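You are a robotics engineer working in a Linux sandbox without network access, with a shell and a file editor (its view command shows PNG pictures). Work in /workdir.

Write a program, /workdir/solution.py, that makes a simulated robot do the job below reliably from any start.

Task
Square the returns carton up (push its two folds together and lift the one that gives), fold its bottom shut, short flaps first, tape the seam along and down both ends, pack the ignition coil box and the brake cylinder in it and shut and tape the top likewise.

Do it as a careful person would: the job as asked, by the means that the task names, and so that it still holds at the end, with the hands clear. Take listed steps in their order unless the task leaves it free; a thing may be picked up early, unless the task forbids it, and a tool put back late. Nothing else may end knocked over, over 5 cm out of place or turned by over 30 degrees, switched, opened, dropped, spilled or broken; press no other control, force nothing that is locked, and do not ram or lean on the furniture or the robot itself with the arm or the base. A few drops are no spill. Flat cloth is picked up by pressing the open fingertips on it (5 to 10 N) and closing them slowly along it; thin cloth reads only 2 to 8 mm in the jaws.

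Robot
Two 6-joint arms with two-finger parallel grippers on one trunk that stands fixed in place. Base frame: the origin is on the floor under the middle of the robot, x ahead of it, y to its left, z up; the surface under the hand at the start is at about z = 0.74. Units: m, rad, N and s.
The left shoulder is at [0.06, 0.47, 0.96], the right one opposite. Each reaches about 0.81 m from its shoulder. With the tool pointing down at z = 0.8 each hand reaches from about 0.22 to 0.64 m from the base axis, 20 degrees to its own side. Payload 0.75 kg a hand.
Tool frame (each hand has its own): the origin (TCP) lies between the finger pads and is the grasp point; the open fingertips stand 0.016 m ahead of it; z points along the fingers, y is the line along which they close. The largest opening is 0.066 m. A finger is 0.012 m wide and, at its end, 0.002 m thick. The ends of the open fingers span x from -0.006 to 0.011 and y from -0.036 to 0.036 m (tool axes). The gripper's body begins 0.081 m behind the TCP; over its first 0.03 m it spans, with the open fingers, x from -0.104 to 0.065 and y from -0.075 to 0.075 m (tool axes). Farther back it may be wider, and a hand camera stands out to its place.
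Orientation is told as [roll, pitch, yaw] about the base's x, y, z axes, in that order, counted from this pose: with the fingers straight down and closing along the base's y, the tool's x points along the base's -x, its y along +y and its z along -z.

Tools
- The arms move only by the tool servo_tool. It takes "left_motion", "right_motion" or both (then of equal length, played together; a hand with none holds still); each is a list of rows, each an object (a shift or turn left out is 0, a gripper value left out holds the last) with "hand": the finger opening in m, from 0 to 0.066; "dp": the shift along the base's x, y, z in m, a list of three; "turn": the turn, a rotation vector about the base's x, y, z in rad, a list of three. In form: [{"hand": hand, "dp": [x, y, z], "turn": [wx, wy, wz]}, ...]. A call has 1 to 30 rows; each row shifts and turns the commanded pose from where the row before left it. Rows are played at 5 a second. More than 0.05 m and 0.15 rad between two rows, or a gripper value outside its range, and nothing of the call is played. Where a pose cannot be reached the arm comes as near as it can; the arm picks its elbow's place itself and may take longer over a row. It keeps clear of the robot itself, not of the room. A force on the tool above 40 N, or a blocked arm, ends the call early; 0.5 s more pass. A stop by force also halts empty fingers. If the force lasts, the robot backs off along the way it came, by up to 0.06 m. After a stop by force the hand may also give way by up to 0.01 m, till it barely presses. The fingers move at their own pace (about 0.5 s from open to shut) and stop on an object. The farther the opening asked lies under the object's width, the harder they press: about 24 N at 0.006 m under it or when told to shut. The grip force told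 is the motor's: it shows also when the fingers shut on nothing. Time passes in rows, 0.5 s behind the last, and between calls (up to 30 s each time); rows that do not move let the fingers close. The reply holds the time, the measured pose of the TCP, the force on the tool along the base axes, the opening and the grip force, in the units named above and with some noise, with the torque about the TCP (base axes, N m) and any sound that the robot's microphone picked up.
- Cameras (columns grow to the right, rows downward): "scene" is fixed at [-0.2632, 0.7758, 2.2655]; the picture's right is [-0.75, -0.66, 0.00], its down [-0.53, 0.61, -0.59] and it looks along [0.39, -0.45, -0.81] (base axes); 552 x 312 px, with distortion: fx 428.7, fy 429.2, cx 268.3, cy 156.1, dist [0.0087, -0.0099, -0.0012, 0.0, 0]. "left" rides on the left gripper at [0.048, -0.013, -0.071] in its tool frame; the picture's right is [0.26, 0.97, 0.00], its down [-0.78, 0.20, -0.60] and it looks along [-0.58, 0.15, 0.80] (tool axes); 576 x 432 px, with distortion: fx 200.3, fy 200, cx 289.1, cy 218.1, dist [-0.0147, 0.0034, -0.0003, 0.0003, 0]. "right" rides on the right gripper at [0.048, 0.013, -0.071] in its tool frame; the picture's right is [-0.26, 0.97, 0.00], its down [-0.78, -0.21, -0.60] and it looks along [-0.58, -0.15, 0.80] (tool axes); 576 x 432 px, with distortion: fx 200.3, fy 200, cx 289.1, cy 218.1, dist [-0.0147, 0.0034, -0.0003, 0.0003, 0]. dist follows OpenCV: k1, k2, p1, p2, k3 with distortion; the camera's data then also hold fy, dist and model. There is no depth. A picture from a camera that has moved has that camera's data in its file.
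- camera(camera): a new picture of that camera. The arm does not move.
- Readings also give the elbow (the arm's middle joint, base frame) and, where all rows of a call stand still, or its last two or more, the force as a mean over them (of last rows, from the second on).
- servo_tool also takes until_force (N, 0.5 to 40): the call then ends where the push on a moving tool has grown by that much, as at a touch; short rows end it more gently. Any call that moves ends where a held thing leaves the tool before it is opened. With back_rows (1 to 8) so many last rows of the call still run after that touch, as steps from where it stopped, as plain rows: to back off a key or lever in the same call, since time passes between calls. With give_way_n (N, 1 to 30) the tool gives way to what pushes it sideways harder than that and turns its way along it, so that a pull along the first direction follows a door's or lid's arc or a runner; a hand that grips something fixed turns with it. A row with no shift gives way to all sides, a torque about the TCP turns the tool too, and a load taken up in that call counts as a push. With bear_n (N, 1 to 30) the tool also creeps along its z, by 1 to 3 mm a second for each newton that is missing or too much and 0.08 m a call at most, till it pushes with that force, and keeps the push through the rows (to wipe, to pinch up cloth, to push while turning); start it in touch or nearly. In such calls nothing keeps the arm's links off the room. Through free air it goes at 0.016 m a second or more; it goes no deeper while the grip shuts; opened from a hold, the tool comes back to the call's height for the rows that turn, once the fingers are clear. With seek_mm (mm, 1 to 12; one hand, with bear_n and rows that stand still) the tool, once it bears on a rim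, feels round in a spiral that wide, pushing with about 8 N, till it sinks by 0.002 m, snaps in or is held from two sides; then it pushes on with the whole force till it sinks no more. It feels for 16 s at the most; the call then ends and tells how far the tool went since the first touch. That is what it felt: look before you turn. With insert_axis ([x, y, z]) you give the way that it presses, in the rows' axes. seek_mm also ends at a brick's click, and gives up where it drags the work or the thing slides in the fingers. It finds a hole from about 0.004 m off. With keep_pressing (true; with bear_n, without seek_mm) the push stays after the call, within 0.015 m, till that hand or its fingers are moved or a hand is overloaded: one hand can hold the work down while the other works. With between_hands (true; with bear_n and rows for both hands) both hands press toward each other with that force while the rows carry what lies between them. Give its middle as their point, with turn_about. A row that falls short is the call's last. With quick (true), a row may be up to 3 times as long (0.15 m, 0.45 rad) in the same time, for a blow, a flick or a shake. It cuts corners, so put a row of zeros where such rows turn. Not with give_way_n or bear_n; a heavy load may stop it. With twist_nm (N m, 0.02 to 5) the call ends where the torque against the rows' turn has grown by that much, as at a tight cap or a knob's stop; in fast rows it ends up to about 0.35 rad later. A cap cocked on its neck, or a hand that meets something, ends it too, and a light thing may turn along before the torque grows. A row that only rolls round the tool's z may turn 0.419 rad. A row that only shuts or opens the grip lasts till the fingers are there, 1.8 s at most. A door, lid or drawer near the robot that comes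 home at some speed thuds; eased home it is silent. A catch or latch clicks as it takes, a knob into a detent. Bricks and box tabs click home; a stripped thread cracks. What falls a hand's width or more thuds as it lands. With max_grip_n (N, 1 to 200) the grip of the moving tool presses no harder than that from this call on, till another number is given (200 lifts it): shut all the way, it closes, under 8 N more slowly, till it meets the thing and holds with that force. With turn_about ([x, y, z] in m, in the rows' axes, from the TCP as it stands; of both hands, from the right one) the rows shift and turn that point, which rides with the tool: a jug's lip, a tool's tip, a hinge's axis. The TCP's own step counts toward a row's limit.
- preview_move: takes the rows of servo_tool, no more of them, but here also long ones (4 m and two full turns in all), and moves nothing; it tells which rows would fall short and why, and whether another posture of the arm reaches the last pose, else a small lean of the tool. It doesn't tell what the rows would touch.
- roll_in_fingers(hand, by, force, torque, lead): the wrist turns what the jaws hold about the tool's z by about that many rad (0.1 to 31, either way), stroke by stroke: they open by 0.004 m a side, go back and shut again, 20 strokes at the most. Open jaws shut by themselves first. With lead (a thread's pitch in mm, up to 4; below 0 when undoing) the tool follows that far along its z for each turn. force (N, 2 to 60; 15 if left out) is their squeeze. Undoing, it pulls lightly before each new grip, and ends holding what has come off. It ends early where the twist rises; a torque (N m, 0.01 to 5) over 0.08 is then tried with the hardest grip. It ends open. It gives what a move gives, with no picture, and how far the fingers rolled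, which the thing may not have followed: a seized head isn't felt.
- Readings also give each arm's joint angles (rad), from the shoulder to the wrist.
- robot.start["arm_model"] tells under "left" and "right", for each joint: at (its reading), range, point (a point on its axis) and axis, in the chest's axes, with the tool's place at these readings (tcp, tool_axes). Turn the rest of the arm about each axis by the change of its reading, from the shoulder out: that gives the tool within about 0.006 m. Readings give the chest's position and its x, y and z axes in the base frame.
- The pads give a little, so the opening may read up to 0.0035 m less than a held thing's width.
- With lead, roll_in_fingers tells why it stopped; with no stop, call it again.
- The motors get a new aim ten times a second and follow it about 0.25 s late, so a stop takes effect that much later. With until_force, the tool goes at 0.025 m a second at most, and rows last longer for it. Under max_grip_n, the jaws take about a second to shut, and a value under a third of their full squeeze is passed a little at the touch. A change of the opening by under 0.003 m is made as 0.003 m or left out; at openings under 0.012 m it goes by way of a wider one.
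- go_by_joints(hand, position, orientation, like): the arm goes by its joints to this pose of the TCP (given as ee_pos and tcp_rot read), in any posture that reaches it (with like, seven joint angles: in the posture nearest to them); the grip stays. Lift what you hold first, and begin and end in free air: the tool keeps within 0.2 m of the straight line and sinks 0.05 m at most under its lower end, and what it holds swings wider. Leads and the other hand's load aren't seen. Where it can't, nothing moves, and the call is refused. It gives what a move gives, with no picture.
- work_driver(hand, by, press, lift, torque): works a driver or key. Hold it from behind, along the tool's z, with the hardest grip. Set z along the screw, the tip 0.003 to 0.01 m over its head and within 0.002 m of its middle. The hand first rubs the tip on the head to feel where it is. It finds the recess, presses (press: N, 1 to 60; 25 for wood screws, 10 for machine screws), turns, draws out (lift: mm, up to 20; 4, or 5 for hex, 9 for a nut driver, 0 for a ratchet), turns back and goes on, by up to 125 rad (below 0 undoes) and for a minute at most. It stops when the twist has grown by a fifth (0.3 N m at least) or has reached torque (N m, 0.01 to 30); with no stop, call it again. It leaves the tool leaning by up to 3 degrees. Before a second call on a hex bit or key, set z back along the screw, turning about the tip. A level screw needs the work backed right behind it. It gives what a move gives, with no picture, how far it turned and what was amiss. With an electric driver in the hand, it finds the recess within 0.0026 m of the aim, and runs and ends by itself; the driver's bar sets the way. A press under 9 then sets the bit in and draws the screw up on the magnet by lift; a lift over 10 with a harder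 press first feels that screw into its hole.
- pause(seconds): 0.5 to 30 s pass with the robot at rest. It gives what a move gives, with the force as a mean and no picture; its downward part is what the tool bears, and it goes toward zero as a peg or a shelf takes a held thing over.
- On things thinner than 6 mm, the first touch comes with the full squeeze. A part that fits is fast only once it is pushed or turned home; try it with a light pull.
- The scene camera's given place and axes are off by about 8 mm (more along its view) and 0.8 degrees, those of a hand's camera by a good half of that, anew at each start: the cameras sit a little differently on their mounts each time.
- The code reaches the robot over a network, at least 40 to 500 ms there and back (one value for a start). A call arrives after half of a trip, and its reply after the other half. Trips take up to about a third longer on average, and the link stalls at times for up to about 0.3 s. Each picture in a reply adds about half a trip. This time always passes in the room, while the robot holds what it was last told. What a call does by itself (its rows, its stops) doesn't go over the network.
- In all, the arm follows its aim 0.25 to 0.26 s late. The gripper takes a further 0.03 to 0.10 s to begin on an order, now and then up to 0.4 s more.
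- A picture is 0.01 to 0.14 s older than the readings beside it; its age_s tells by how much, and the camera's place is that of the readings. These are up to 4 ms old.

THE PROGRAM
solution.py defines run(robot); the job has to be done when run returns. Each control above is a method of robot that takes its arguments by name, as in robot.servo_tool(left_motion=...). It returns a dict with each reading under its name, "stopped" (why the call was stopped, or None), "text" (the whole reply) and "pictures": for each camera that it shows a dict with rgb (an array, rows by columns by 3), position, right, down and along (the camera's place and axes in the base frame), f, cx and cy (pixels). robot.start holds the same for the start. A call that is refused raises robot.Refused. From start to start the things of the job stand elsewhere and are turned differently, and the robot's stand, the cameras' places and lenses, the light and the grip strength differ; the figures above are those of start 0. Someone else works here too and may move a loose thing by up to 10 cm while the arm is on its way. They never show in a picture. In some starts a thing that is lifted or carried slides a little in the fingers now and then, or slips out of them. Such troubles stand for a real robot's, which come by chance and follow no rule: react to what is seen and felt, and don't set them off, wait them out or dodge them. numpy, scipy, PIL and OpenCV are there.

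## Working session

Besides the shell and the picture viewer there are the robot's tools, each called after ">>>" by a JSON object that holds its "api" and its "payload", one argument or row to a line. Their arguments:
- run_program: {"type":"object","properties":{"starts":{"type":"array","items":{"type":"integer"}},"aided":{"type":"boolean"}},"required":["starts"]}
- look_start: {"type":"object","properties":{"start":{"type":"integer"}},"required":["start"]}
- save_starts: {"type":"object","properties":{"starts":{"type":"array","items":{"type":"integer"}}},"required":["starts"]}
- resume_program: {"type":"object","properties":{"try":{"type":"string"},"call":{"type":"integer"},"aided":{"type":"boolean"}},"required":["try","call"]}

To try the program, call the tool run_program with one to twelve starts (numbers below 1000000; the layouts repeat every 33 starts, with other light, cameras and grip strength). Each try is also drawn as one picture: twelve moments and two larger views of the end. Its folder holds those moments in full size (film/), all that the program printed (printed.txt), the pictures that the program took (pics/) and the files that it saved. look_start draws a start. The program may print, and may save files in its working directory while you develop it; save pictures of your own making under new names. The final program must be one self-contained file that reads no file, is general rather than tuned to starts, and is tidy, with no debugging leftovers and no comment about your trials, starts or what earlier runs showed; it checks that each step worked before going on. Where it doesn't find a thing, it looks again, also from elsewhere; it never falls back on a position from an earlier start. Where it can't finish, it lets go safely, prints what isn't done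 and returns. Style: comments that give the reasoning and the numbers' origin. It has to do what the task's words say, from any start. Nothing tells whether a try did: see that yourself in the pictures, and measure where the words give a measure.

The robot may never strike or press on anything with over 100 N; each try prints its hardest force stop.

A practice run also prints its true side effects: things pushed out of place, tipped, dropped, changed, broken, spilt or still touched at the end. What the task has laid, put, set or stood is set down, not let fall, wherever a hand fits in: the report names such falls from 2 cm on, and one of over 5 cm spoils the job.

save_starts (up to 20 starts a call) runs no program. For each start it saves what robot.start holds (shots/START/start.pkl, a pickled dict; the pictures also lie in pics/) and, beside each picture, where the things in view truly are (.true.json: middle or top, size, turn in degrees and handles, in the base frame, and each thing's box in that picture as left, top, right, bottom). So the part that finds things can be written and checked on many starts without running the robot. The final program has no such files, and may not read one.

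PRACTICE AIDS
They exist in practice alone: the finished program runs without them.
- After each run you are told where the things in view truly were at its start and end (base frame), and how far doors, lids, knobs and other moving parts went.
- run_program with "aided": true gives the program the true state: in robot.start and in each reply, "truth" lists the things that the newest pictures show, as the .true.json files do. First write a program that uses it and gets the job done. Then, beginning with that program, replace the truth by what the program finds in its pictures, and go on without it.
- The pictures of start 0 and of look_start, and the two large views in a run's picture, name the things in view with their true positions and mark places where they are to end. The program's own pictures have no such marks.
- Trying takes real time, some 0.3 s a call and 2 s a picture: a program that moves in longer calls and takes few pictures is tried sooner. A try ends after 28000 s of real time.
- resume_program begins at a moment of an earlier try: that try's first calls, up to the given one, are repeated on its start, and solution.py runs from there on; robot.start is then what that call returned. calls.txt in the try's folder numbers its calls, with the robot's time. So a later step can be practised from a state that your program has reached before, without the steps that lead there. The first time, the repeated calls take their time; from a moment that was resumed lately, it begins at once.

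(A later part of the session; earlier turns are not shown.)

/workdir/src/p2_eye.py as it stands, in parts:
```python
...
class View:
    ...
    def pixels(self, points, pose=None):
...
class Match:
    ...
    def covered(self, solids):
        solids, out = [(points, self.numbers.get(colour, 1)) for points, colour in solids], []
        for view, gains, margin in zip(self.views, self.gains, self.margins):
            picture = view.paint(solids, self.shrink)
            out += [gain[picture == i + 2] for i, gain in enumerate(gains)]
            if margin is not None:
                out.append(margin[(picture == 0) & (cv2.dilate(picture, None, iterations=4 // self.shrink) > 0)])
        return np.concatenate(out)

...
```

```bash
cd /workdir; cat src/p3_things.py src/p4_place.py
```

```text
# ---------------------------------------------------------------------------------------------- the other things

def green(view):
    return np.minimum((-.16 - view.red) / .08, (view.yellow + .05) / .1)


def bare(view):
    """What is not table counts against a thing's margin, but table does not count for it."""
    return np.clip(green(view), -1, 1) / 2 - .5


def red(view):
    return np.minimum((view.red - .4) / .15, (.55 - view.yellow) / .15)


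def orange(view):
    return np.minimum(view.red / .2, (view.yellow - .55) / .2)


def blue(view):
    return (-.15 - view.yellow) / .15


def grey(view):
    return np.minimum(-np.maximum(green(view), blue(view)), (.4 - view.red - view.yellow) / .1)


def rounded(low, high, radius):
    """Points round a box with rounded edges."""
    ball = [unit(V(*d)) for d in itertools.product((-1, 0, 1), repeat=3) if any(d)]
    return (corners(block(V(*low) + radius, V(*high) - radius))[:, None] + radius * np.array(ball)).reshape(-1, 3)


def cylinder(start, end, radius):
    R = frame(V(*end) - start, V(.1, .2, .3))
    return np.array([V(*p) + radius * R @ heading(a, 0) for p in (start, end) for a in range(0, 360, 15)])


def placed(pose, solids):
    return [(pose[0] + points @ pose[1].T, colour) for points, colour in solids]


def on_table(x, y, yaw, height=0.):
    return V(x, y, TABLE + height), about(Z, yaw)


class Thing:
    """Lies on the table at its spot (x, y, yaw), perhaps upside down. Its solids are told in its own frame, which
    is that high above the table."""

    def __init__(self, name, height, solids):
        self.name, self.height, self.solids, self.spot, self.roll = name, height, solids, None, 0
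        self.colours = list(dict.fromkeys(colour for _, colour in solids if colour))
        points = np.vstack([points for points, _ in solids])
        self.bounds = block(points.min(0), points.max(0))

    def pose(self, spot=None):
        return chain(on_table(*(self.spot if spot is None else spot), self.height), (0 * Z, about(X, self.roll)))

    def box(self, spot=None):
        return *chain(self.pose(spot), self.bounds[:2]), self.bounds[2]

    def locate(self, views, near, span, others=(), around=bare, rolls=(0,)):
        """Finds it within span of that spot. Gives how well its colours show there, from -1 to 1."""
        def solids(spot):
            return placed(self.pose(spot), self.solids)

        coarse, fine = (Match(views, self.colours, shrink, around, others) for shrink in (4, 1))
        found = [(*coarse.best(solids, V(*near), V(.025, .025, 30), V(*span)), self.roll) for self.roll in rolls]
        spot, _, self.roll = max(found, key=lambda entry: entry[1])
        self.spot, _ = fine.best(solids, spot, V(.008, .008, 6))
        gains = fine.covered(solids(self.spot))
        return gains.sum() / (abs(gains).sum() + 200)


# The shapes are measured in pictures. The tape gun's frame: x along the handle to the front, y toward the roll, z
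# along the roll's axis, away from the side plate on which the gun lies.
ROLLER = V(.234, -.033, 0)
GUN = [(rounded((-.06, -.011, -.018), (.06, .011, .018), .007), red),
       (cylinder((.131, .027, -.024), (.131, .027, .026), .053), orange),
       (cylinder((.131, .027, .026), (.131, .027, .027), .036), red),
       (cylinder(ROLLER - .026 * Z, ROLLER + .026 * Z, .012), None),
       (corners(block((.054, -.014, -.029), (.1, .04, -.026))), None),
       (V(*[(*corner, z) for corner in ((.1, -.014), (.1, .04), (.14, .04), (.24, -.02), (.24, -.04))
            for z in (-.029, -.026)]), None)]
COIL_BOX = [(corners(block((-.055, -.025, 0), (.055, .025, .055))), blue),
            (corners(block((-.04, -.013, .055), (.04, .013, .056))), None)]  # its white label
BRAKE_CYLINDER = [(np.vstack([cylinder((-x, 0, .019), (x, 0, .019), r) for x, r in ((.029, .0165), (.038, .011))]), grey),
                  (cylinder((-.046, 0, .019), (.046, 0, .019), .005), grey),
                  (corners(block((-.02, -.019, 0), (.02, .019, .005))), grey),
                  (cylinder((0, 0, .035), (0, 0, .046), .005), None)]  # barrel, pins, foot and brass nipple


class TableMap:
    """In cells of 5 mm: 1 where bare table was seen, -1 where only other things were, 0 where nothing was."""

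    ORIGIN, CELL = V(.1, -.7, TABLE), .005

    def __init__(self, views):
        self.points = self.ORIGIN + self.CELL * np.mgrid[:180, :260, :1].reshape(3, 180, 260).transpose(1, 2, 0)
        votes = np.array([sample(view.gains(green, 1), uv) * view.shows(uv)
                          for view in views for uv in [view.pixels(self.points)]])
        self.cells = np.where((votes > .5).sum(0) >= 2, 1, -1 * ((votes < -.5).sum(0) >= 2))

    def at(self, points):
        i, j = np.moveaxis(np.round((points[..., :2] - self.ORIGIN[:2]) / self.CELL).astype(int), -1, 0)
        return self.cells[np.clip(i, 0, 179), np.clip(j, 0, 259)]

    def mark(self, boxes, value):
        self.cells[box_distance(self.points.reshape(-1, 3), boxes).min(1).reshape(180, 260) < .015] = value

    def near_edge(self):
        return self.points[((self.cells[:, 20:190] > 0).mean(1) > .25).argmax(), 0, 0]

    def leaflet(self):
        """Its foot is a line 0.42 m long with table before it and beside it. It leans back by 35 degrees."""
        around = np.mgrid[-.025:.05:.01, -.245:.25:.01, :1].reshape(3, -1).T
        signs = np.where((around[:, 0] > 0) & (abs(around[:, 1]) < .21), -1, 1)
        spot = V(.62, -.15, 0)
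        for span, step in ((V(.2, .25, 30), V(.01, .025, 5)), (V(.012, .025, 5), V(.003, .005, 1))):
            xs, ys, yaws = (np.arange(*ends) for ends in zip(spot - span, spot + span + 1e-6, step))
            places = V(*itertools.product(xs, ys, [0]))
            scores = [self.at(places[:, None] + around @ about(Z, yaw).T) @ signs - 200 * places[:, 0] for yaw in yaws]
            i, j = np.unravel_index(np.argmax(scores), np.shape(scores))
            spot = V(*places[j, :2], yaws[i])
        LOG('  leaflet foot', spot, np.max(scores) + 200 * spot[0])
        return spot


def leaflet_box(foot, half_width=.21):
    return *chain(on_table(*foot), (V(.097, 0, .131), about(Y, 35))), V(.004, half_width, .162)


# ---------------------------------------------------------------------------------------------- moving and looking

TABLE_TOP = block((-1, -2, 0), (2, 2, TABLE))
PLATFORM = block((-.4, -.56, .78), (.185, .56, .85))  # the robot's own deck overhangs the table
POSTS = [block((0, y - .06, .85), (.12, y + .06, 1)) for y in (.47, -.47)]  # the arms' feet
PARK = {h: (V(.35, .42 * side, 1.09), DOWN) for h, side in SIDE.items()}

# Middles and spans (x, y, yaw) of the table beside the carton, within the arms' reach.
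PARTS_AREA, GUN_AREA = (V(.52, .25, 0), (.28, .23, 90)), (V(.48, -.66, 0), (.23, .2, 60))


class Workplace(Hands):
    """Knows what stands around, finds clear ways through it, and takes pictures."""

    def __init__(self, robot):
        super().__init__(robot)
        self.carton, self.table, self.casts, self.alarm = None, None, {}, np.zeros(2)
        self.gun = Thing('tape gun', .029, GUN)
        self.coil, self.brake = Thing('ignition coil box', 0, COIL_BOX), Thing('brake cylinder', 0, BRAKE_CYLINDER)
        self.load = {h: np.zeros((0, 4)) for h in SIDE}  # balls that fill what a hand holds, in the tool's axes
        # Boxes by name. Till it is seen, the leaflet is taken to stand as near as leaves room for the flat carton.
        self.things = {'leaflet': leaflet_box((.45, -.15, 0), .4)}

    def room(self, carton=True):
        boxes = [TABLE_TOP, PLATFORM, *POSTS, *self.things.values()]
        return stack(boxes + (list(zip(*self.carton.boards())) if carton and self.carton else []))

    def balls(self, h, q, width=None):
        middles, radii = self.arm[h].balls(q, self.width(h) if width is None else width)
        p, R = self.arm[h].true(q)
        return np.vstack([middles, p + self.load[h][:, :3] @ R.T]), np.r_[radii, self.load[h][:, 3]]

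    def clearance(self, h, width=None, carton=True):
        """A function that tells how far the arm at joint angles q is from the room and from the other arm."""
        other = LEFT if h == RIGHT else RIGHT
        room, (others, sizes) = self.room(carton), self.balls(other, self.joints(other))

        def gap(q):
            middles, radii = self.balls(h, q, width)
            apart = (norm(middles[:, None] - others, axis=2) - sizes).min(1) - .01
            return (np.minimum(box_distance(middles, room).min(1), apart) - radii).min()
        return gap

    def travel(self, h, pose, width=None, margin=.025):
        """Goes to the pose by the joints, by way of up to two raised poses if the direct way is not clear."""
        arm, gap = self.arm[h], self.clearance(h, None if width is None else max(width, self.width(h)))
        start, goal = self.q[h], arm.joints(pose)
        if goal is None:
            raise Trouble(f'the {h} hand cannot reach {np.round(pose[0], 2)}')
        ends = [(arm.true(q)[0], gap(q)) for q in (start, goal)]

        def clear(a, b):  # near an end the way may be as tight as the end itself
            return all(gap(q) > min(margin, *(g - .003 + .2 * norm(arm.true(q)[0] - p) for p, g in ends))
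                       for q in self.sweep(h, a, b))

        def raised(pose):
            poses = [shifted(backed(pose, back), Z * up + Y * SIDE[h] * out)
                     for back, up, out in itertools.product((0, .06), (0, .06, .13, .22), (0, .12))]
            return [q for q in map(arm.joints, poses[1:] + [PARK[h]]) if q is not None and gap(q) > margin]

        ways = [[start, goal]]
        if not clear(start, goal):
            firsts = [start] + [q for q in raised(self.aim[h]) if clear(start, q)]
            lasts = [goal] + [q for q in raised(pose) if clear(q, goal)]
            park = arm.joints(PARK[h])
            ways = [[start, a, *c, b, goal] for a in firsts for b in lasts for c in ([], [park])]
            ways.sort(key=lambda way: norm(np.diff(way, axis=0) * V(2, 2, 2, 1, 1, .5), axis=1).sum())
        for way in ways:
            if all(clear(a, b) for a, b in zip(way[1:-2], way[2:-1])):
                path = [q for a, b in zip(way, way[1:]) if a is not b for q in self.sweep(h, a, b)]
                return self.play({h: [arm.true(q) for q in path + [goal]]},
                                 grip=None if width is None else {h: width}, free=True)
        raise Trouble(f'no clear way for the {h} hand to {np.round(pose[0], 2)}')

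    def let_go(self, h):
        self.holding.discard(h)
        self.load[h], self.nose[h], self.burden[h] = np.zeros((0, 4)), Z * TIP, (0 * Z, 0 * Z)

    def retreat(self):
        """After a mishap: takes the pushes off and draws the hands back and up, as far as they can go."""
        for h in SIDE:
            if self.width(h) < .01:
                self.let_go(h)
            with contextlib.suppress(Trouble):
                self.to({h: self.pose(h)}, .01, push={h: 0 * Z})
        for h in SIDE:
            for back, up in ((0, .12), (0, .06)) if h in self.holding else ((.03, .1), (.07, .04), (.04, 0)):
                with contextlib.suppress(Trouble):
                    self.to({h: shifted(backed(self.aim[h], back), Z * up)}, .015, free=True)
                    break
        for h in [h for h in SIDE if h not in self.holding]:
            with contextlib.suppress(Trouble):
                self.travel(h, PARK[h], 0)

    def hiding(self, camera):
        """Boxes that hold the parts of the robot that the camera may see."""
        boxes = [PLATFORM, *POSTS]
        for h, arm in self.arm.items():
            q, (p, R), spare = self.joints(h), self.pose(h), .001 if h == camera else .008
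            parts = [((0, s * (self.width(h) / 2 + half[1] - .003), z), half) for s in (1, -1) for z, half in (
                (.008, (.011, .005, .01)), (-.01, (.017, .009, .01)), (-.03, (.025, .013, .011)), (-.06, (.03, .016, .02)))]
            parts += [(ball[:3], [.85 * ball[3]] * 3) for ball in self.load[h]]
            if h != camera:
                parts += [((0, 0, -.096), (.024, .077, .017)), ((-.02, 0, -.15), (.085, .035, .075))]
                _, _, elbow, wrist = arm.links(q)
                boxes += [((a + b) / 2, frame(b - a, V(.1, .2, 1)), V(.05, .05, norm(b - a) / 2 + .04))
                          for a, b in ((elbow, wrist), (arm.shoulder, elbow))]
            boxes += [(p + R @ V(*middle), R, V(*half) + spare) for middle, half in parts]
        return boxes

    def picture(self, camera):
        view = View(self.call('camera', camera=camera)['pictures'][camera], self.casts.get(camera))
        view.hidden, self.casts[camera] = self.hiding(camera), view.cast
        if camera in SIDE:
            view.hand, view.q = camera, self.joints(camera)
            p, R = self.arm[camera].told(view.q)
            view.mount = R.T @ (view.pose[0] - p), R.T @ view.pose[1]
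            view.pose = self.arm[camera].camera(view.q, view.mount)
        return view

    def viewpoints(self, h, target, distances, elevations, azimuths=range(0, 360, 30)):
        """Joint angles, clear of everything, that put the target in the half of the picture that the fingers
        leave free: that is 12 degrees off the tool's axis, seen from the camera."""
        gap, out = self.clearance(h, 0), []
        for distance, elevation, azimuth, roll in itertools.product(distances, elevations, azimuths, range(0, 360, 40)):
            R = frame(-heading(azimuth, elevation), heading(azimuth + 90, 0)) @ about(Z, roll) @ about(Y, 12)
            q = self.arm[h].joints((target + distance * heading(azimuth, elevation) - R @ V(.048, 0, -.071), R))
            if q is not None and q[4] > .3 and .6 < q[2] < 2.6 and q[1] > -.8 and abs(q[5]) < 2.7 and abs(q[3]) < 1.8 and gap(q) > .04:
                out.append(q)
        return out

    def look(self, h, target, azimuth, elevation, distance):
        """A picture from about this direction."""
        choice = self.viewpoints(h, target, (distance, distance + .08), (elevation - 10, elevation, elevation + 12),
                                 azimuth + V(-50, -25, 0, 25, 50))
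        choice = choice or self.viewpoints(h, target, (distance, distance + .15), (35, 50, 65))
        wish = target + distance * heading(azimuth, elevation)

        def cost(q):
            p, R = self.arm[h].true(q)
            return 10 * norm(p + R @ V(.048, 0, -.071) - wish) + .3 * norm(q - self.q[h]) + abs(R[2, 1])

        for q in sorted(choice, key=cost)[:4]:
            with contextlib.suppress(Trouble):
                self.travel(h, self.arm[h].true(q), 0)
                return self.picture(h)
        raise Trouble(f'the {h} hand cannot look at {np.round(target, 2)}')

    def find(self, h, thing, near, span, distance, **options):
        """Two pictures from above, and more from other sides while those do not show the thing."""
        self.things.pop(thing.name, None)
        views, toward = [], np.degrees(math.atan2(*(self.arm[h].shoulder[:2] - near[:2])[::-1]))
        for azimuths in ((-45, 45), (-100, 100)):
            views += [self.look(h, on_table(*near)[0], toward + azimuth, 62, distance) for azimuth in azimuths]
            quality = thing.locate(views, near, span, list(self.things.values()), **options)
            LOG('  find', thing.name, thing.spot, round(quality, 2))
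            if quality > .5:
                self.things[thing.name] = thing.box()
                return True
        thing.spot = None
        return False

    def see_thing(self, h, thing, areas, **options):
        """Measures it from near by: where it was last seen, else wherever it shows in one of the areas."""
        for area in [None, *areas]:
            if area:
                self.find(h, thing, *area, .42, **options)
            if thing.spot is not None and self.find(h, thing, thing.spot, (.1, .1, 30), .26, **options):
                return
        raise Trouble(f'the {thing.name} is not found')

    def find_flat_carton(self, lean):
        """Looks from above in three ways, with the arms out of the fixed camera's way."""
        for h in SIDE:
            self.travel(h, PARK[h], 0)
        views = [self.picture('scene'), self.picture(LEFT)]
        for place, pitch in ((V(.3, -.17, 1.13), 0), (V(.33, -.2, 1.13), -22)):
            self.travel(RIGHT, (place, about(X, lean) @ about(Y, pitch) @ DOWN))
            views.append(self.picture(RIGHT))
        self.carton = Carton(.38, -.2, 0)
        self.carton.search(Match(views, [cardboard], 4), (.2, .25, 40))

    def calibrate(self):
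        """Finds each arm's errors from ten pictures of the flat carton, taken in postures as unlike as can be.
        That brings the hands from 2 to 6 degrees off to within about 2 mm. Gives the pictures."""
        views = []
        for h in (RIGHT, LEFT):
            choice = np.array(self.viewpoints(h, self.carton.pose()[0], (.27, .35, .46), (48, 62, 78)))
            choice, weights = choice[[self.arm[h].true(q)[0][2] > .9 for q in choice]], V(1.5, 1.5, 1.5, 1.5, 1.5, .7)
            chosen = [choice[norm(choice - self.q[h], axis=1).argmin()]]
            while len(chosen) < 10:
                chosen.append(choice[norm((choice[:, None] - chosen) * weights, axis=2).min(1).argmax()])
            while chosen:
                q = chosen.pop(int(np.argmin(norm(chosen - self.q[h], axis=1))))
                self.travel(h, self.arm[h].true(q))
                views.append(self.picture(h))
            self.travel(h, PARK[h])

        def scene(x):
            state, errors = self.carton.state.copy(), dict(zip(SIDE, x[3:].reshape(2, -1)))
            state[[0, 1, 3]] = x[:3]
            return self.carton.boards(state), [self.arm[v.hand].camera(v.q, v.mount, errors[v.hand]) for v in views]

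        x, _, hits = track(views, scene, np.r_[self.carton.state[[0, 1, 3]], np.zeros(36)],
                           np.r_[.03, .03, 6, Arm.SPREAD, Arm.SPREAD], (36, 28, 20, 14, 8, 5, 3, 3))
        LOG('calib', [(int(h.sum()), len(h)) for h in hits], x[:3], *np.round(x[3:].reshape(2, -1) * 1000).astype(int))
        if sum(h.sum() < .5 * len(h) for h in hits) > 1:
            raise Trouble('the flat carton is not found')
        self.carton.state[[0, 1, 3]] = x[:3]
        for h, error in zip(SIDE, x[3:].reshape(2, -1)):
            self.arm[h].error = error
            self.aim[h] = self.arm[h].true(self.q[h])
        for view in views:
            view.pose = self.arm[view.hand].camera(view.q, view.mount)
        return views

    def survey(self, views):
        """Maps the table, and finds the leaflet and where things lie that the hands must keep clear of."""
        left = [self.look(LEFT, V(x, y, TABLE), azimuth, 58, .42)
                for x, y, azimuth in ((.42, .25, 110), (.55, .25, 200), (.62, .2, 160))]
        right = [self.look(RIGHT, V(.55, y, TABLE), azimuth, 58, .42) for y, azimuth in ((-.35, 215), (-.6, 170))]
        self.table = TableMap(views + left + right)
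        self.table.mark(self.carton.boards(), 0)
        self.things['leaflet'] = leaflet_box(self.table.leaflet())
        for h, thing, area, views in ((RIGHT, self.gun, GUN_AREA, right), (LEFT, self.coil, PARTS_AREA, left),
                                      (LEFT, self.brake, PARTS_AREA, left)):
            quality = thing.locate(views, *area, list(self.things.values()))
            LOG('  survey', thing.name, thing.spot, round(quality, 2))
            if quality < .5 and not self.find(h, thing, *area, .42):
                raise Trouble(f'the {thing.name} is not found')
            self.things[thing.name] = thing.box()
            self.table.mark(stack([thing.box()]), 1)
        for h in SIDE:
            self.travel(h, PARK[h])
```

```bash
cd /workdir; cat src/p5_tube.py src/p6_flaps.py src/p7_gun.py
```

```text
# ---------------------------------------------------------------------------------------------- the carton's tube

def tip_at(origin, point, R):
    """The tool's pose with the end of its fingers at this point and these axes, both told in a thing's frame."""
    p, F = origin
    return backed((p + F @ point, F @ R), TIP)


class Tube(Workplace):

    def see_lying(self, folds=(2,)):
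        c = self.carton
        views = [self.look(h, c.pose()[0], 180 - 40 * SIDE[h], 55, .36) for h in (RIGHT, LEFT)]
        c.search(views, (.1, .1, 0), folds)
        return c.fit(views, V(.01, .01, 0, 3, 5 * (len(folds) > 1), *[1] * 8))

    def see_standing(self, spread=3):
        c = self.carton
        views = [self.look(h, c.pose()[0] + Z * .05, 180 - 50 * SIDE[h], 48, .33) for h in (RIGHT, LEFT)]
        c.search(views, (.05, .05, 0))
        return c.fit(views, V(.01, .01, .002, 3, 4, *[1] * 4, *[spread] * 4))

    def drag_flat(self, goal):
        """Slides the flat carton with the open fingertips on its middle. It slides on the table at 0.55 times
        the load; the fingers grip it better than that."""
        down = about(Y, -15) @ DOWN
        start, end = (tip_at(on_table(*spot), Z * .014, down) for spot in (self.carton.state[[0, 1, 3]], goal))
        self.travel(RIGHT, shifted(start, Z * .05), OPEN)
        self.to({RIGHT: shifted(start, Z * .006)}, .008)
        self.touch([RIGHT])
        end[0][2] = self.aim[RIGHT][0][2]
        self.press({RIGHT: 5 * unit(end[0] - start[0]) - 10 * Z})
        self.to({RIGHT: end}, .01)
        self.press({RIGHT: -3 * Z})
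        self.by({RIGHT: Z * .06}, .015, free=True)
        self.carton.state[[0, 1, 3]] = goal

    def folds(self):
        """A frame on the table at the lying carton's left fold, and where in it the right fold is at an angle."""
        p, R = self.carton.pose()
        origin = V(*p[:2], TABLE) + R @ Y * (LONG + SHORT * math.cos(rad(self.carton.state[4]))) / 2, R
        return origin, lambda angle: V(0, -LONG - SHORT * math.cos(rad(angle)), BOARD + SHORT * math.sin(rad(angle)))

    def set_fold(self, origin, angle):
        self.carton.state[:2] = (origin[0] - origin[1] @ Y * (LONG + SHORT * math.cos(rad(angle))) / 2)[:2]
        self.carton.state[4] = angle

    def fingertips_down(self, origin, places):
        """Sets shut fingertips on the table just outside these places; gives their poses moved in to the places."""
        poses = {h: tip_at(origin, place, frame(heading(-90 * SIDE[h], -50), -X)) for h, place in places.items()}
        out = {h: SIDE[h] * origin[1][:, 1] for h in places}
        for h in places:
            self.travel(h, shifted(poses[h], .012 * out[h] + .04 * Z), 0)
        self.to({h: shifted(poses[h], .008 * out[h] + .006 * Z) for h in places}, .006)
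        self.touch(places)
        return {h: (V(*poses[h][0][:2], self.aim[h][0][2]), poses[h][1]) for h in places}

    def open_flat(self, height=.0084, force=22):
        """Pushes the two folds together and lifts the right one, which gives. The push has a lever of only
        3.5 mm on the creases, so it must go into the lower board on the left and the upper one on the right."""
        origin, fold = self.folds()
        R = origin[1]
        poses = self.fingertips_down(origin, {LEFT: Y * .003, RIGHT: Y * (fold(2)[1] - .003)})

        def lifted(angle):
            return shifted(poses[RIGHT], Z * height + R @ (fold(angle) - fold(2)))

        self.to({LEFT: shifted(poses[LEFT], R @ V(0, .004, .001)), RIGHT: shifted(lifted(2), -.004 * R[:, 1])}, .003,
                free=True)
        self.settle([RIGHT])
        for angle, push in ((2, 3), (2, 10), (3, force), (12, force), (25, .6 * force), (40, 6), (55, 4), (70, 3), (85, 3)):
            self.to({LEFT: poses[LEFT], RIGHT: lifted(angle)}, .006, push={h: -push * SIDE[h] * R[:, 1] for h in SIDE})
        self.hold([RIGHT], 20)
        self.through({RIGHT: [shifted(lifted(a), -.004 * Z) for a in (70, 55, 40, 28)]}, .008, push={RIGHT: 0 * Z})
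        self.by({h: R @ V(0, .04 * SIDE[h], .01) for h in SIDE}, .01, free=True)
        self.by({h: Z * .08 for h in SIDE}, free=True)
        self.set_fold(origin, 25)

    def overfold(self):
        """The creases spring back by about 45 degrees, so the tube is folded on to its stop at 135. The open jaws
        straddle the right fold and press the tube on the table, since the left hand has to make way."""
        origin, fold = self.folds()
        R, start = origin[1], self.carton.state[4]

        def straddle(angle, back=0.):
            axes, half = frame(heading(90, -max(45, angle / 2)), -X), rad(max(angle, 90) / 2)
            depth = OPEN / 2 / math.tan(half) - BOARD / math.sin(half)
            return tip_at(origin, fold(angle) + (depth - back) * axes[:, 2], axes)

        stop = self.fingertips_down(origin, {LEFT: Y * .005})[LEFT]
        self.to({LEFT: shifted(stop, Z * .001)}, .003)
        self.travel(RIGHT, straddle(start, .07), OPEN)
        self.to({RIGHT: straddle(start, .01)}, .01, free=True)
        self.through({RIGHT: [straddle(a, .005) for a in np.linspace(start, max(start, 75), 5)]}, .008, push={RIGHT: 3 * R[:, 1]})
        self.through({RIGHT: [straddle(a) for a in (85, 92)]}, .006, push={RIGHT: R[:, 1] - 8 * Z})
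        self.by({LEFT: R @ V(0, .04, .04)}, .02, free=True)
        self.by({LEFT: R @ V(0, .1, .1)}, free=True)
        self.through({RIGHT: [straddle(a) for a in (105, 115, 125, 135)]}, .006, push={RIGHT: 2 * R[:, 1] - 10 * Z})
        self.hold([RIGHT], 25)
        self.through({RIGHT: [straddle(a) for a in (125, 115, 105, 97)]}, .006, push={RIGHT: -3 * Z})
        self.to({RIGHT: straddle(88, .01)}, .004, free=True)
        self.to({RIGHT: straddle(88, .08)}, .015, free=True)
        self.set_fold(origin, 88)

    def carry(self, spot, angle=0):
        """Takes the carton between both hands by its end walls, turns it by the angle about its long axis (at 90
        the side that faces the robot goes up) and stands it on the spot. The open fingertips of a hand lie 66 mm
        apart on a wall, so friction turns the carton with them. Near the table the hands lean about that line,
        by less than the 15 degrees up to which the fingertips grip."""
        c = self.carton
        p, R = c.pose()
        flip = abs(angle) == 180
        new = Carton(*spot, True, c.state[4], *((c.state[9:], c.state[5:9]) if flip else (c.state[5:9], c.state[9:])))
        goal, up = new.pose()[0], -Z if flip else Z  # what is up at the low end of the way

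        def hands(middle, yaw, turned, lean=0, out=0.):
            origin = middle, about(Z, yaw) @ about(Y, turned)
            return {h: tip_at(origin, .022 * up + Y * side * (LONG / 2 + BOARD + out),
                              about(X, side * lean) @ frame(-Y * side, -up)) for h, side in SIDE.items()}

        def squeeze(yaw):
            return {h: -9 * side * heading(yaw + 90, 0) for h, side in SIDE.items()}

        yaw, high = c.state[3], TABLE + .2 if angle else p[2] + .006
        lean = (12, 12) if not angle else (12, -12) if flip else (12, 0)
        for h, pose in hands(p + Z * .01, yaw, 0, lean[0], .04).items():
            self.travel(h, pose, OPEN)
        self.to(hands(p - Z * .005, yaw, 0, lean[0], .008), .01, free=True)
        self.to(hands(p, yaw, 0, lean[0]), .002, push=squeeze(yaw))
        self.to(hands(V(*p[:2], high), yaw, 0, 0 if angle else 12), .012)
        for share in np.linspace(0, 1, 4)[1:]:
            now = yaw + share * (spot[2] - yaw)
            self.to(hands(V(*(p + share * (goal - p))[:2], high), now, share * angle, 0 if angle else 12), .015,
                    push=squeeze(now))
        self.to(hands(goal + Z * (.015 if angle else .005), spot[2], angle, lean[1]), .01)
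        self.to(hands(goal - Z * .004, spot[2], angle, lean[1]), .003)
        self.to(hands(goal, spot[2], angle, lean[1], .01), .003, free=True)
        self.to(hands(goal + Z * .02, spot[2], angle, lean[1], .05), .015, free=True)
        self.carton = new


# ---------------------------------------------------------------------------------------------- the flaps

END, EDGE = (LONG + BOARD) / 2, (SHORT + BOARD) / 2  # from the middle to the hinges of the short and long flaps


class Flaps(Tube):

    def top(self):
        """A frame in the middle of the standing carton's upper end, level with the long flaps' hinges."""
        p, R = self.carton.pose()
        return p + Z * HINGE[0], R

    def fold_pair(self, poses, normal, angles):
        """Folds two flaps at once, so that the pushes cancel. poses(angle, radius) are the hands' on the flaps. A
        hand that stays behind would slide to the hinge and lose its lever, so it then pushes harder. A crease
        keeps 0.6 of its angle once it has been held for some seconds."""
        for h, pose in poses(-20, .08).items():
            self.travel(h, shifted(pose, Z * .05), 0)
        self.to(poses(-15), .012, free=True)
        force = dict.fromkeys(SIDE, 6.)
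        for angle in angles:
            self.to(poses(angle), .006, push={h: -force[h] * normal(h, angle) for h in SIDE})
            force = {h: np.clip(force[h] + 400 * self.lag(h) @ normal(h, angle), 3, 15) for h in SIDE}
        self.hold(SIDE, 30)
        self.through({h: [poses(a)[h] for a in np.linspace(angles[-1], .4 * angles[-1], 4)] for h in SIDE}, .008, free=True)
        self.by({h: Z * .1 + .02 * side * self.top()[1][:, 1] for h, side in SIDE.items()}, .02, free=True)

    def fold_short_flaps(self):
        """Folded to 154 degrees, which upright fingers just allow, they stay flat by themselves."""
        top = self.top()

        def poses(angle, radius=.05):
            point = V(0, END, HINGE[1] - HINGE[0]) + radius * heading(-90, 90 - angle) + .005 * heading(90, angle)
            lean = np.interp(angle, (60, 130), (25, 0))
            return {h: tip_at(top, point * V(1, side, 1), frame(heading(-90 * side, lean - 90), -Y * side))
                    for h, side in SIDE.items()}

        self.fold_pair(poses, lambda h, angle: top[1] @ heading(90 * SIDE[h], angle),
                       (15, 45, 75, 105, 130, 145, 156))
        self.carton.state[[9 + R_END, 9 + L_END]] = 92

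    def fold_long_flaps(self):
        """The left hand takes the near flap and the right hand the far one, each leaning to its own side."""
        top = self.top()

        def poses(angle, radius=.068):
            point = V(-EDGE, -.015, 0) + radius * heading(0, 90 - angle) + .005 * heading(180, angle)
            return {h: tip_at(top, point * V(side, side, 1), frame(heading(-90 * side, -48), Z))
                    for h, side in SIDE.items()}

        self.fold_pair(poses, lambda h, angle: top[1] @ heading(90 + 90 * SIDE[h], angle),
                       (10, 18, 26, 34, 42, 52, 64, 77, 90))
        self.carton.state[[9 + FAR, 9 + NEAR]] = 54

    def hold_flaps(self):
        """The left hand's open fingers come down on both long flaps and press them flat."""
        top = self.top()

        def pose(height):
            return tip_at(top, V(0, .045, height), frame(heading(-90, -48), Z))

        self.travel(LEFT, pose(.09), OPEN)
        self.to({LEFT: pose(.055)}, .01, free=True)
        self.to({LEFT: pose(.006)}, .005, push={LEFT: -14 * Z})
        self.carton.state[[9 + FAR, 9 + NEAR]] = 90

    def anchor(self):
        """The left hand presses on the near flap, out of the gun's way, so that the carton does not slide."""
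        pose = tip_at(self.top(), V(-.064, .05, .005), frame(-heading(140, 42), -Z))
        self.travel(LEFT, shifted(pose, Z * .04), 0)
        self.to({LEFT: shifted(pose, Z * .006)}, .008, free=True)
        self.to({LEFT: pose}, .001, push={LEFT: -20 * Z})


# ---------------------------------------------------------------------------------------------- the tape gun

def held(grasp):
    """The gun's frame in the tool's axes. It pivots about the line of the jaws (0: along the fingers), may lie
    shifted along its x and z, and has some degrees of play between the fingers."""
    pivot, x, z, swing, y = grasp
    R = about(Y, pivot) @ frame(-X, Z) @ about(Z, swing)
    return y * Y - R @ V(x, 0, z), R


class Gun(Flaps):

    def set_grasp(self, grasp):
        self.grasp, (p, R) = grasp, held(grasp)
        balls = V((-.04, 0, 0, .022), (.05, 0, 0, .03), (.13, .027, 0, .058), (.19, -.015, 0, .035), (*ROLLER, .028))
        self.load[RIGHT] = np.c_[p + balls[:, :3] @ R.T, balls[:, 3]]
        self.nose[RIGHT], self.burden[RIGHT] = p + R @ ROLLER, (4.5 * Z, p + R @ V(.11, .01, 0))

    def see_grasp(self, span=0):
        """Measures in the hand's own picture how the gun sits."""
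        self.load[RIGHT] = np.zeros((0, 4))
        view = self.picture(RIGHT)
        self.dump(view)

    def take_gun(self):
        gun = self.gun
        self.find(RIGHT, gun, V(.5, -.66, 0), (.18, .15, 40), .36)
        self.find(RIGHT, gun, gun.spot, (.1, .1, 20), .26)
        grasp = V(-65, .008, 0, 0, 0)
        pose = chain(gun.pose(), inverse(held(grasp)))
        self.travel(RIGHT, shifted(pose, Z * .09), .05)
        self.to({RIGHT: shifted(pose, Z * .045)}, .015, free=True)
        self.settle([RIGHT])
        self.to({RIGHT: pose}, .01, free=True)
        self.grip({RIGHT: 0}, 5)
        self.holding.add(RIGHT)
        del self.things[gun.name]
        self.by({RIGHT: Z * .12}, .012)
        self.set_grasp(V(-10, *grasp[1:]))
        self.to({RIGHT: (V(.5, -.58, 1.06), about(Y, -25) @ DOWN)}, .012)

    def put_gun_back(self):
        """Sets the gun's front on the table and lowers the handle behind it, so that it pivots back in the jaws.
        While it stands steeply the front cannot slide forward, so it is drawn back a little."""
        front, way = V(.246, 0, -.028), []
        for slope, back, lean in ((70, .08, self.grasp[0] + 20), (58, .09, 57), (45, .1, 50), (22, .05, 38), (0, 0, 25)):
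            R = about(Y, slope)
            way.append(chain(self.gun.pose(), (front - back * X + R @ (.006 * X - front), about(Y, -lean) @ DOWN)))
        self.through({RIGHT: [shifted(way[0], Z * .08), shifted(way[0], Z * .015)]}, .02)
        self.through({RIGHT: way}, .008)
        self.holding.discard(RIGHT)
        self.load[RIGHT], self.nose[RIGHT], self.burden[RIGHT] = np.zeros((0, 4)), Z * TIP, (0 * Z, 0 * Z)
        self.grip({RIGHT: .05}, 4)
        self.by({RIGHT: Z * .09}, .015, free=True)
        self.things[self.gun.name] = self.gun.box()

    def gun_at(self, y, z, slope, swing=0):
        """The tool's pose with the roller's middle here over the seam, and the handle rising at this slope."""
        R = frame(X, heading(90, -slope))
        grasp = self.grasp + V(0, 0, 0, swing, 0)
        return chain(chain(self.top(), (V(0, y, z) - R @ ROLLER, R)), inverse(held(grasp)))

    def roll(self, y, z, slope, push=(0, 0), swing=0, step=.005):
        self.heard = ''
        self.to({RIGHT: self.gun_at(y, z, slope, swing)}, step, push={RIGHT: self.top()[1] @ V(0, *push)})
        self.tell([RIGHT], 'roll %g %g %g %s %g' % (y, z, slope, push, swing)); self.guntell()


class Job(Gun):
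    pass
```

```bash
cd /workdir/dev; for f in harness.py dry.py fake.py mk.py m1.py m2.py m3.py m4.py c.py env.py l.sh a.py; do echo "=== $f"; cat $f; done
```

```text
=== harness.py

# ======================= development only
import pickle, base64, traceback, time, zlib
np.set_printoptions(suppress=True,precision=4,linewidth=250)
_log=open('log.txt','w'); _n=[0]
def LOG(*a): _log.write(' '.join(str(x) for x in a)+'\n'); _log.flush()
def mm(v): return ','.join('%d'%round(1000*x) for x in v)
def TRACE(views,scene,points,edges,miss):
    boxes,poses=scene; _n[0]+=1
    for i,view in enumerate(views[:3]):
        im=view.rgb[:,:,::-1].copy(); k,n,uv,w,free=edges[i]; m=view.pixels(located(boxes,points,k),poses[i])
        for j in range(len(k)):
            cv2.circle(im,tuple(int(round(t)) for t in m[j]),1,((0,255,0) if free[j] else (255,255,0)) if w[j]>0 and abs(miss[i][j])<1.5 else (0,0,255) if free[j] else (255,0,255),-1)
        cv2.imwrite('fit%03d_%d.jpg'%(DEV[0].n,i),im)
DEV=[None,None]; RAW=[]
def SAVE(name,im): cv2.imwrite('%s%03d.jpg'%(name,DEV[0].n),im)
class Dev(Job):
    loud=False; raw=False
    def call(s,tool,**kw):
        r=super().call(tool,**kw); s.n+=1; s.note(r); DEV[1]=r
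        x=[l for l in r['text'].split('\n') if l and not l.startswith(('taken','left_','right_','chest','t: ','truth')) and (s.raw or 'joints allow' not in l)]
        if x: LOG('  NOTE #%d'%s.n,[l[:300] for l in x])
        return r
    def play(s,paths,*a,**k):
        super().play(paths,*a,**k)
        if s.loud: s.tell([h for h in SIDE if h in paths])
    def note(s,r):
        t=r.get('truth') or []; s.seen=[x['name'].replace('returns carton ','') for x in t]; s.T.update(zip(s.seen,t))
    def real(s):
        T=s.T; o=''
        if 'left wall' in s.seen and 'right wall' in s.seen:
            a,b=(V(*T[n]['centre']) for n in ('left wall','right wall')); o+=' c(%s) y%.1f'%(mm((a+b)/2),(np.degrees(math.atan2(*(a-b)[1::-1])))%180-90)
        else:
            for n in ('left wall','right wall','back wall'):
                if n in s.seen: o+=' %s(%s)'%(n[0],mm(T[n]['centre'])); break
        for n in ['left wall','right wall','back wall']:
            if n in s.seen: o+=' W%g'%round(T[n]['now'] if n!='back wall' else 180-T[n]['now'],1); break
        for e in ['bottom','top']:
            o+=' '+e[0]+':'+','.join('%s%d'%(w[0],round(T[w+' '+e+' flap']['now'])) for w in ['left','right','front','back'] if w+' '+e+' flap' in s.seen)
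        return o
    def tell(s,hands=(),tag=''):
        o='#%d t%.0f %s'%(s.n,s.reply['t'],tag)
        for h in hands: o+=' %s(%s) e%s F%s w%.0f'%(h[0].upper(),mm(s.pose(h)[0]),mm(s.lag(h)),mm(V(*s.reply[h+'_contact_force'])/1000),s.width(h)*1000)
        LOG(o+s.real())
    def dump(s,v):
        d={k:x for k,x in v.__dict__.items() if k not in('red','yellow','light','card')}; d['T']={k:s.T[k] for k in s.seen}; d['tool']={h:s.pose(h) for h in SIDE}; d['width']={h:s.width(h) for h in SIDE}
        pickle.dump(d,open('view%03d.pkl'%s.n,'wb')); return v
    keep=False
    def picture(s,c):
        v=super().picture(c)
        return s.dump(v) if s.keep else v
    def gunpose(s):
        if 'red tape gun' not in s.seen: return None
        g=s.T['red tape gun']; p,R=s.pose(RIGHT); c=V(*g['centre']); h=V(*g['handles'][0])
        e=unit(c-h); n=unit(np.cross(e,R[:,1])); gx=turn(-n*.1808)@e; return h,np.column_stack([gx,np.cross(n,gx),n])
    def guntell(s,tag=''):
        g=s.gunpose()
        if g is None: return LOG('   gun unseen',tag)
        p,R=chain(inverse(s.pose(RIGHT)),g); o=-R.T@p; r=chain(g,(ROLLER,np.eye(3))); r=chain(inverse(s.top()),r); a=-r[1][:,0]
        LOG('   gun',tag,'pivot %.1f swing %.1f at %s w%.1f | roller %s th %.0f lat %.0f'%(np.degrees(math.atan2(R[0,0],R[2,0])),np.degrees(math.asin(R[1,0])),mm(o),1000*s.width(RIGHT),mm(r[0]),np.degrees(math.atan2(a[2],-a[1])),np.degrees(a[0])))
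    def model(s,tag=''):
        c=s.carton; LOG('   model',tag,'c(%s) y%.1f W%.1f'%(mm(c.pose()[0]),*c.state[3:5]),np.round(c.state[5:]).astype(int),'| true'+s.real())
    def mark(s,name):
        if 't' not in DEV[1]: s.call('pause',seconds=.5)
        d={k:v for k,v in s.__dict__.items() if k not in('robot','reply','views','gun','coil','brake','table')}; d['spots']={k:getattr(s,k).spot for k in ('gun','coil','brake')}; d['cells']=s.table and np.int8(s.table.cells)
        d['arm']={h:a.error for h,a in s.arm.items()}; d['carton']=s.carton and s.carton.__dict__
        pickle.dump(d,open('mark_%s_%d.pkl'%(name,s.n),'wb')); LOG('== mark',name,s.n,'t%.0f cpu%.0f'%(s.reply['t'],time.process_time()))
def start_picture(robot): return dict(rgb=np.zeros((8,8,3),np.uint8),position=Z,right=X,down=Y,along=Z,f=1,cx=0,cy=0)
def run(robot):
    s=DEV[0]=Dev(robot); s.n=0; s.T={}; s.note(robot.start)
    if STATE:
        d=pickle.loads(zlib.decompress(base64.b64decode(STATE)))
        for h,e in d.pop('arm').items(): s.arm[h].error=e
        c=d.pop('carton')
        for k,v in d.pop('spots',{}).items(): getattr(s,k).spot=v
        if c: s.carton=Carton(0,0,0); s.carton.__dict__.update(c)
        cells=d.pop('cells',None)
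        if cells is not None: s.table=TableMap([View(start_picture(robot))]); s.table.cells=cells
        s.__dict__.update(d)
    try: main(s)
    except Exception: LOG('\n'.join(l for l in traceback.format_exc().split('\n') if '^' not in l and '~~' not in l)[-500:]); s.tell(SIDE)
=== dry.py
"""dry.py: runs solution.py against the kinematic stand-in"""
import os,sys,tempfile,pickle,numpy as np
os.chdir(tempfile.mkdtemp()); G={}; exec(compile(open('/workdir/solution.py').read(),'solution.py','exec'),G)
src=open('/workdir/dev/fake.py').read().replace('from env import *','').replace('LOG=print','')
G['start']=lambda n: pickle.load(open('/workdir/shots/%d/start.pkl'%n,'rb')); exec(src,G)
f=G['Fake'](0)
if G['STATE']:
    import zlib,base64; d=pickle.loads(zlib.decompress(base64.b64decode(G['STATE']))); f.q=dict(d['q']); f.cmd=dict(d['sent']); f.start=dict(f.reply(),pictures=f.start['pictures'])
G['Carton'].search=lambda *a,**k:None; G['Carton'].fit=lambda *a,**k:(1,200)
def _loc(s,v,near,span):
    s.spot=np.array({'tape gun':(.478,-.64,0)}.get(s.name,near),float); return 1
G['Thing'].locate=_loc
G['Hands'].touch=lambda *a,**k:None
G['run'](f); L=open('log.txt').read().split('\n'); print('\n'.join(L[-int(sys.argv[1]) if len(sys.argv)>1 else -8:]),f.calls,'calls')
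=== fake.py
"""Kinematic stand-in for the robot: checks code paths and reach offline."""
from env import *
class Fake:
    def __init__(s,n=0):
        s.start=start(n); s.q={h:np.delete(s.start[h+'_joint angles'],2) for h in SIDE}; s.arm={h:Arm(h) for h in SIDE}
        s.cmd={h:s.arm[h].told(s.q[h]-s.arm[h].give(s.q[h])[0]) for h in SIDE}; s.w={h:.066 for h in SIDE}; s.t=0; s.calls=0
    def reply(s):
        r={'stopped':None,'text':'','t':s.t}; s.calls+=1
        for h in SIDE: r[h+'_joint angles']=np.insert(s.q[h],2,0); r[h+'_width']=s.w[h]; r[h+'_contact_force']=r[h+'_torque']=[0,0,0]
        return r
    def servo_tool(s,**kw):
        for h in SIDE:
            for row in kw.get(h+'_motion',[]):
                s.cmd[h]=s.cmd[h][0]+row['dp'],turn(row['turn'])@s.cmd[h][1]; s.w[h]=row.get('hand',s.w[h]); s.t+=.2
            q=s.arm[h].joints(s.cmd[h])
            if q is not None: s.q[h]=q+s.arm[h].give(q)[0]
        return s.reply()
    def camera(s,camera):
        r=s.reply(); r['pictures']={camera:s.start['pictures'][camera]}; return r
LOG=print
=== mk.py
"""mk.py main.py [run[:start] mark]  -> solution.py"""
import sys,glob,base64,zlib,py_compile
s=''.join(open(f).read() for f in sorted(glob.glob('/workdir/src/p[0-9]*.py')))+open('/workdir/dev/harness.py').read()+open('/workdir/dev/'+sys.argv[1]).read()
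st=''
if len(sys.argv)>2:
    r=sys.argv[2].split(':'); f=sorted(glob.glob('/workdir/runs/%03d_start%s/mark_%s_*.pkl'%(int(r[0]),r[1] if len(r)>1 else '*',sys.argv[3])))[0]
    st=base64.b64encode(zlib.compress(open(f,'rb').read())).decode(); print('resume',f.split('/')[3],f.split('_')[-1][:-4])
open('/workdir/solution.py','w').write(s+'\nSTATE=%r\n'%st); py_compile.compile('/workdir/solution.py',doraise=True)
=== m1.py
def errs(s):
    T=s.T
    for t,n in ((s.coil,'ignition coil box'),(s.brake,'brake cylinder')):
        if t.spot is not None: LOG('ERR',n,mm(t.spot[:2]-T[n]['centre'][:2]),round((t.spot[2]-T[n]['yaw']+90)%180-90))
    if s.gun.spot is not None and 'red tape gun' in T: LOG('ERR gun',mm(s.gun.spot[:2]-T['red tape gun']['handles'][0][:2]),round(s.gun.spot[2]-T['red tape gun']['yaw']))
    if 'carton leaflet' in T:
        b=s.things['leaflet']; LOG('ERR leaflet',mm(b[0][:2]-T['carton leaflet']['centre'][:2]),round(np.degrees(math.atan2(b[1][1,0],b[1][0,0]))-T['carton leaflet']['yaw']-90),'edge',s.table and round(s.table.near_edge(),3))
    t=T['left wall']; a=math.atan2(*(-V(*t['axis']))[1::-1]); c=V(*t['centre'][:2])-.12*V(-math.sin(a),math.cos(a)); LOG('ERR carton',mm(s.carton.state[:2]-c),round(s.carton.state[3]-np.degrees(a),1))
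def main(s):
    s.keep=True
    s.find_flat_carton(0); s.model('found'); views=s.calibrate(); s.mark('cal')
    s.survey(views); errs(s); s.keep=False; s.mark('survey')
=== m2.py
def main(s):
    s.loud=True
    s.drag_flat((V(.35,-.11,0),about(Z,-5))); s.loud=False
    LOG(s.see_lying()); s.model(); s.mark('dragged')
    c=s.carton; p,R=c.pose(); F=V(*p[:2],TABLE),R; el=50
    T={h:frame(heading(-90*SIDE[h],-el),-X) for h in SIDE}
    def at(h,out,z): return tip_at(F,V(0,SIDE[h]*(.205+out),z),T[h])
    for h in SIDE: s.travel(h,at(h,.012,.04),0)
    s.loud=True
    s.to({h:at(h,.008,-.003) for h in SIDE},.005); z0={h:s.lag(h)[2]-.003 for h in SIDE}; LOG(z0)
    s.to({LEFT:at(LEFT,.005,z0[LEFT]+.001),RIGHT:at(RIGHT,.005,z0[RIGHT]+.0074)},.003,free=True); s.settle(SIDE)
    s.picture(LEFT); s.picture(RIGHT)
    for d,up in [(.003,0),(.008,.001),(.013,.004),(.018,.008),(.023,.012),(.028,.016)]:
        s.to({LEFT:at(LEFT,-d,z0[LEFT]+.001),RIGHT:at(RIGHT,-d,z0[RIGHT]+.0074+up)},.003); s.picture('scene'); s.tell()
=== m3.py
def main(s):
    s.loud=True
    # tip on the table, tool leaning in several ways so that each joint is loaded
    for h,x,y,az,el,roll,w in [(RIGHT,.36,-.42,180,62,180,0),(RIGHT,.40,-.40,100,50,0,0),(LEFT,.34,.10,-100,45,0,0),(LEFT,.40,.10,-100,55,-70,.066)]:
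        R=frame(heading(az,-el),-heading(az,0))@about(Z,roll); low=abs(R[2,1])*w/2
        at=lambda d: tip_at((V(x,y,TABLE+low),np.eye(3)),V(*d),R)
        s.travel(h,at((0,0,.04)),w); s.to({h:at((0,0,.004))},.005)
        for z in [0,-.003,-.006,-.009,-.012,-.015,-.009,-.003]:
            s.to({h:at((0,0,z))},.003)
            if norm(s.reply[h+'_contact_force'])>20 and z<-.005: break
        s.to({h:at((0,0,.05))},free=True); s.travel(h,PARK[h])
=== m4.py
def main(s):
    s.dump(s.look(LEFT,s.top()[0]-Y*.0,150,50,.25))
    s.travel(LEFT,PARK[LEFT],0); s.guntell()
    front=V(.246,0,-.028); R=about(Y,70)
    goal=shifted(chain(s.gun.pose(),(front-.08*X+R@(.006*X-front),about(Y,-s.grasp[0]-20)@DOWN)),Z*.08); a=s.aim[RIGHT]
    for k in np.linspace(0,1,8)[1:]:
        s.to({RIGHT:between(a,goal,k)},.02); s.tell([RIGHT]); s.guntell(); s.dump(s.picture(RIGHT))
    s.put_gun_back()
    s.dump(s.look(RIGHT,s.top()[0]-Y*.12-Z*.03,-90,40,.22)); s.dump(s.look(LEFT,s.top()[0]+Y*.12-Z*.03,90,40,.22)); s.mark('back')
=== c.py
from env import *
vs=[v for v in views(77) if v.hand==LEFT]; ims=[]
for T,n in ((Thing('c',0,COIL_BOX),'ignition coil box'),(Thing('b',0,BRAKE_CYLINDER),'brake cylinder')):
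    t0=time.time(); q=T.locate(vs[1::2],*PARTS_AREA); t=vs[3].T[n]; print(T.spot,t['centre'],t['yaw'],q,time.time()-t0)
    for v in vs:
        im=v.rgb[:,:,::-1].copy(); P=v.paint([(p,1 if c else 2) for p,c in placed(T.pose(),T.solids)],1); im[cv2.Canny(P*80,10,20)>0]=(0,0,255)
        uv=v.pixels(T.box()[0]); r=70
        if v.shows(uv,r): x,y=np.int32(uv); ims.append(cv2.resize(im[y-r:y+r,x-r:x+r],(280,280)))
sheet(ims,6)
=== env.py
import pickle, json, glob, time, sys
for f in sorted(glob.glob('/workdir/src/p[0-9]*.py')): exec(compile(open(f).read(),f,'exec'))
np.set_printoptions(suppress=True,precision=4,linewidth=200)
LAST=[]
def LOG(*a): print(*a)
def SAVE(n,im): cv2.imwrite('/workdir/view/%s.png'%n,im)
def TRACE(*a): LAST[:]=a
def drawn(i=0,scale=1):
    views,(boxes,poses),points,edges,miss=LAST; view=views[i]
    im=cv2.resize(view.rgb[:,:,::-1],None,fx=scale,fy=scale,interpolation=cv2.INTER_CUBIC)
    k,n,uv,w,free=edges[i]; m=view.pixels(located(boxes,points,k),poses[i])
    for j in range(len(k)):
        cv2.circle(im,tuple(int(round(t)) for t in (m[j]+.5)*scale-.5),1,((0,255,0) if free[j] else (255,255,0)) if w[j]>0 and abs(miss[i][j])<1.5 else (0,0,255) if free[j] else (255,0,255),-1)
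    return im
def sheet(ims,cols,name='a',size=None):
    ims=[cv2.resize(i,size or ims[0].shape[1::-1],interpolation=cv2.INTER_AREA) for i in ims]
    while len(ims)%cols: ims.append(np.zeros_like(ims[0]))
    cv2.imwrite('/workdir/view/%s.png'%name,np.vstack([np.hstack(ims[i:i+cols]) for i in range(0,len(ims),cols)]))
def start(n): return pickle.load(open('/workdir/shots/%d/start.pkl'%n,'rb'))
def truth(n):
    T={}
    for c in ('scene','left','right'):
        for t in json.load(open('/workdir/shots/%d/pics/000_%s.true.json'%(n,c)))['things']: T[t['name'].replace('returns carton ','')]=t
    return T
def loadview(f):
    d=pickle.load(open(f,'rb')); p,R=d['pose']
    v=View(dict(rgb=d['rgb'],position=p,right=R[:,0],down=R[:,1],along=R[:,2],f=d['focus'][0],fy=d['focus'][1],cx=d['centre'][0],cy=d['centre'][1],dist=d['distortion']),d.get('cast')); v.__dict__.update(d); return v
def views(run,st=0): return [loadview(f) for f in sorted(glob.glob('/workdir/runs/%03d_start%d/view*.pkl'%(run,st)))]
def ortho(v,c,z,span=(.36,.2),res=.0005,yaw=0):
    R=about(Z,yaw); xs=np.arange(-span[0]/2,span[0]/2,res); ys=np.arange(span[1]/2,-span[1]/2,-res)
    P=np.stack(np.meshgrid(xs,ys),-1); P=np.concatenate([P,0*P[...,:1]],-1)@R.T+V(c[0],c[1],z); uv=np.float32(v.pixels(P))
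    return cv2.remap(v.rgb[:,:,::-1].copy(),uv[...,0],uv[...,1],cv2.INTER_CUBIC)
=== l.sh
#!/bin/bash
# l.sh [lines] : tail of the logs of the last run
d=$(ls -d /workdir/runs/* | tail -1); n=$(basename $d | cut -c1-3); for d in /workdir/runs/${n}_*; do echo == $(basename $d); cat $d/log.txt $d/printed.txt | tail -${1:-60} | cut -c1-${2:-260}; done
=== a.py
from env import *
def truegun(v):
    g=v.T['red tape gun']; p,R=v.tool[RIGHT]; c=V(*g['centre']); h=V(*g['handles'][0])
    e=unit(c-h); n=unit(np.cross(e,R[:,1])); gx=turn(-n*.1808)@e; G=h,np.column_stack([gx,np.cross(n,gx),n])
    p,R=chain(inverse(v.tool[RIGHT]),G); o=-R.T@p
    return V(np.degrees(math.atan2(R[0,0],R[2,0])),o[0],o[2],np.degrees(math.asin(R[1,0])),o[1])
if __name__=='__main__':
  vs=[v for v in views(78)+views(79)+views(84) if v.hand==RIGHT and 'red tape gun' in v.T and v.width[RIGHT]>.015 and v.width[RIGHT]<.03]
  ims=[]
  for v in vs:
    v.hidden=[]; t=truegun(v)
    def solids(x): return placed(chain(v.tool[RIGHT],held(V(x[0],x[1],x[2],x[3],0))),GUN)
    M=Match([v],[red,orange],2)
    t0=time.time(); x,s=M.best(solids,V(t[0]+8,0,-.007,0),V(6,.01,.006,4),V(20,0,0,0))
    print(np.round(t*V(1,1e3,1e3,1,1e3),1),np.round(x*V(1,1e3,1e3,1),1),round(s),round(time.time()-t0,2))
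    im=v.rgb[:,:,::-1].copy(); P=v.paint([(p,{red:1,orange:2,None:3}[c]) for p,c in solids(x)],1)
    im[cv2.Canny(P*80,10,20)>0]=(0,255,0); ims.append(im)
  sheet(ims[::2],3,size=(576,432))
```

```bash
cd /workdir && python3 - <<'E'
import re
p='src/p2_eye.py'; s=open(p).read()
s=s.replace("""'around' is that of a margin of 4 pixels round them all.\"\"\"""","""'around' is that of a margin round them all, of about as many pixels.\"\"\"""")
s=s.replace("""                out.append(margin[(picture == 0) & (cv2.dilate(picture, None, iterations=4 // self.shrink) > 0)])""",
"""                wider = cv2.dilate(picture, None, iterations=1 + int(np.count_nonzero(picture) ** .5 / 5))
                out.append(margin[(picture == 0) & (wider > 0)])""")
open(p,'w').write(s)
E
cd dev && python3 c.py
```

```text
[ 0.4616  0.3754 14.0363] [0.461, 0.373, 0.767] -166.0 0.5963743 1.3507194519042969
[0.4586 0.471  7.3043] [0.409, 0.245, 0.763] 80.0 0.23909628 2.3013765811920166
```

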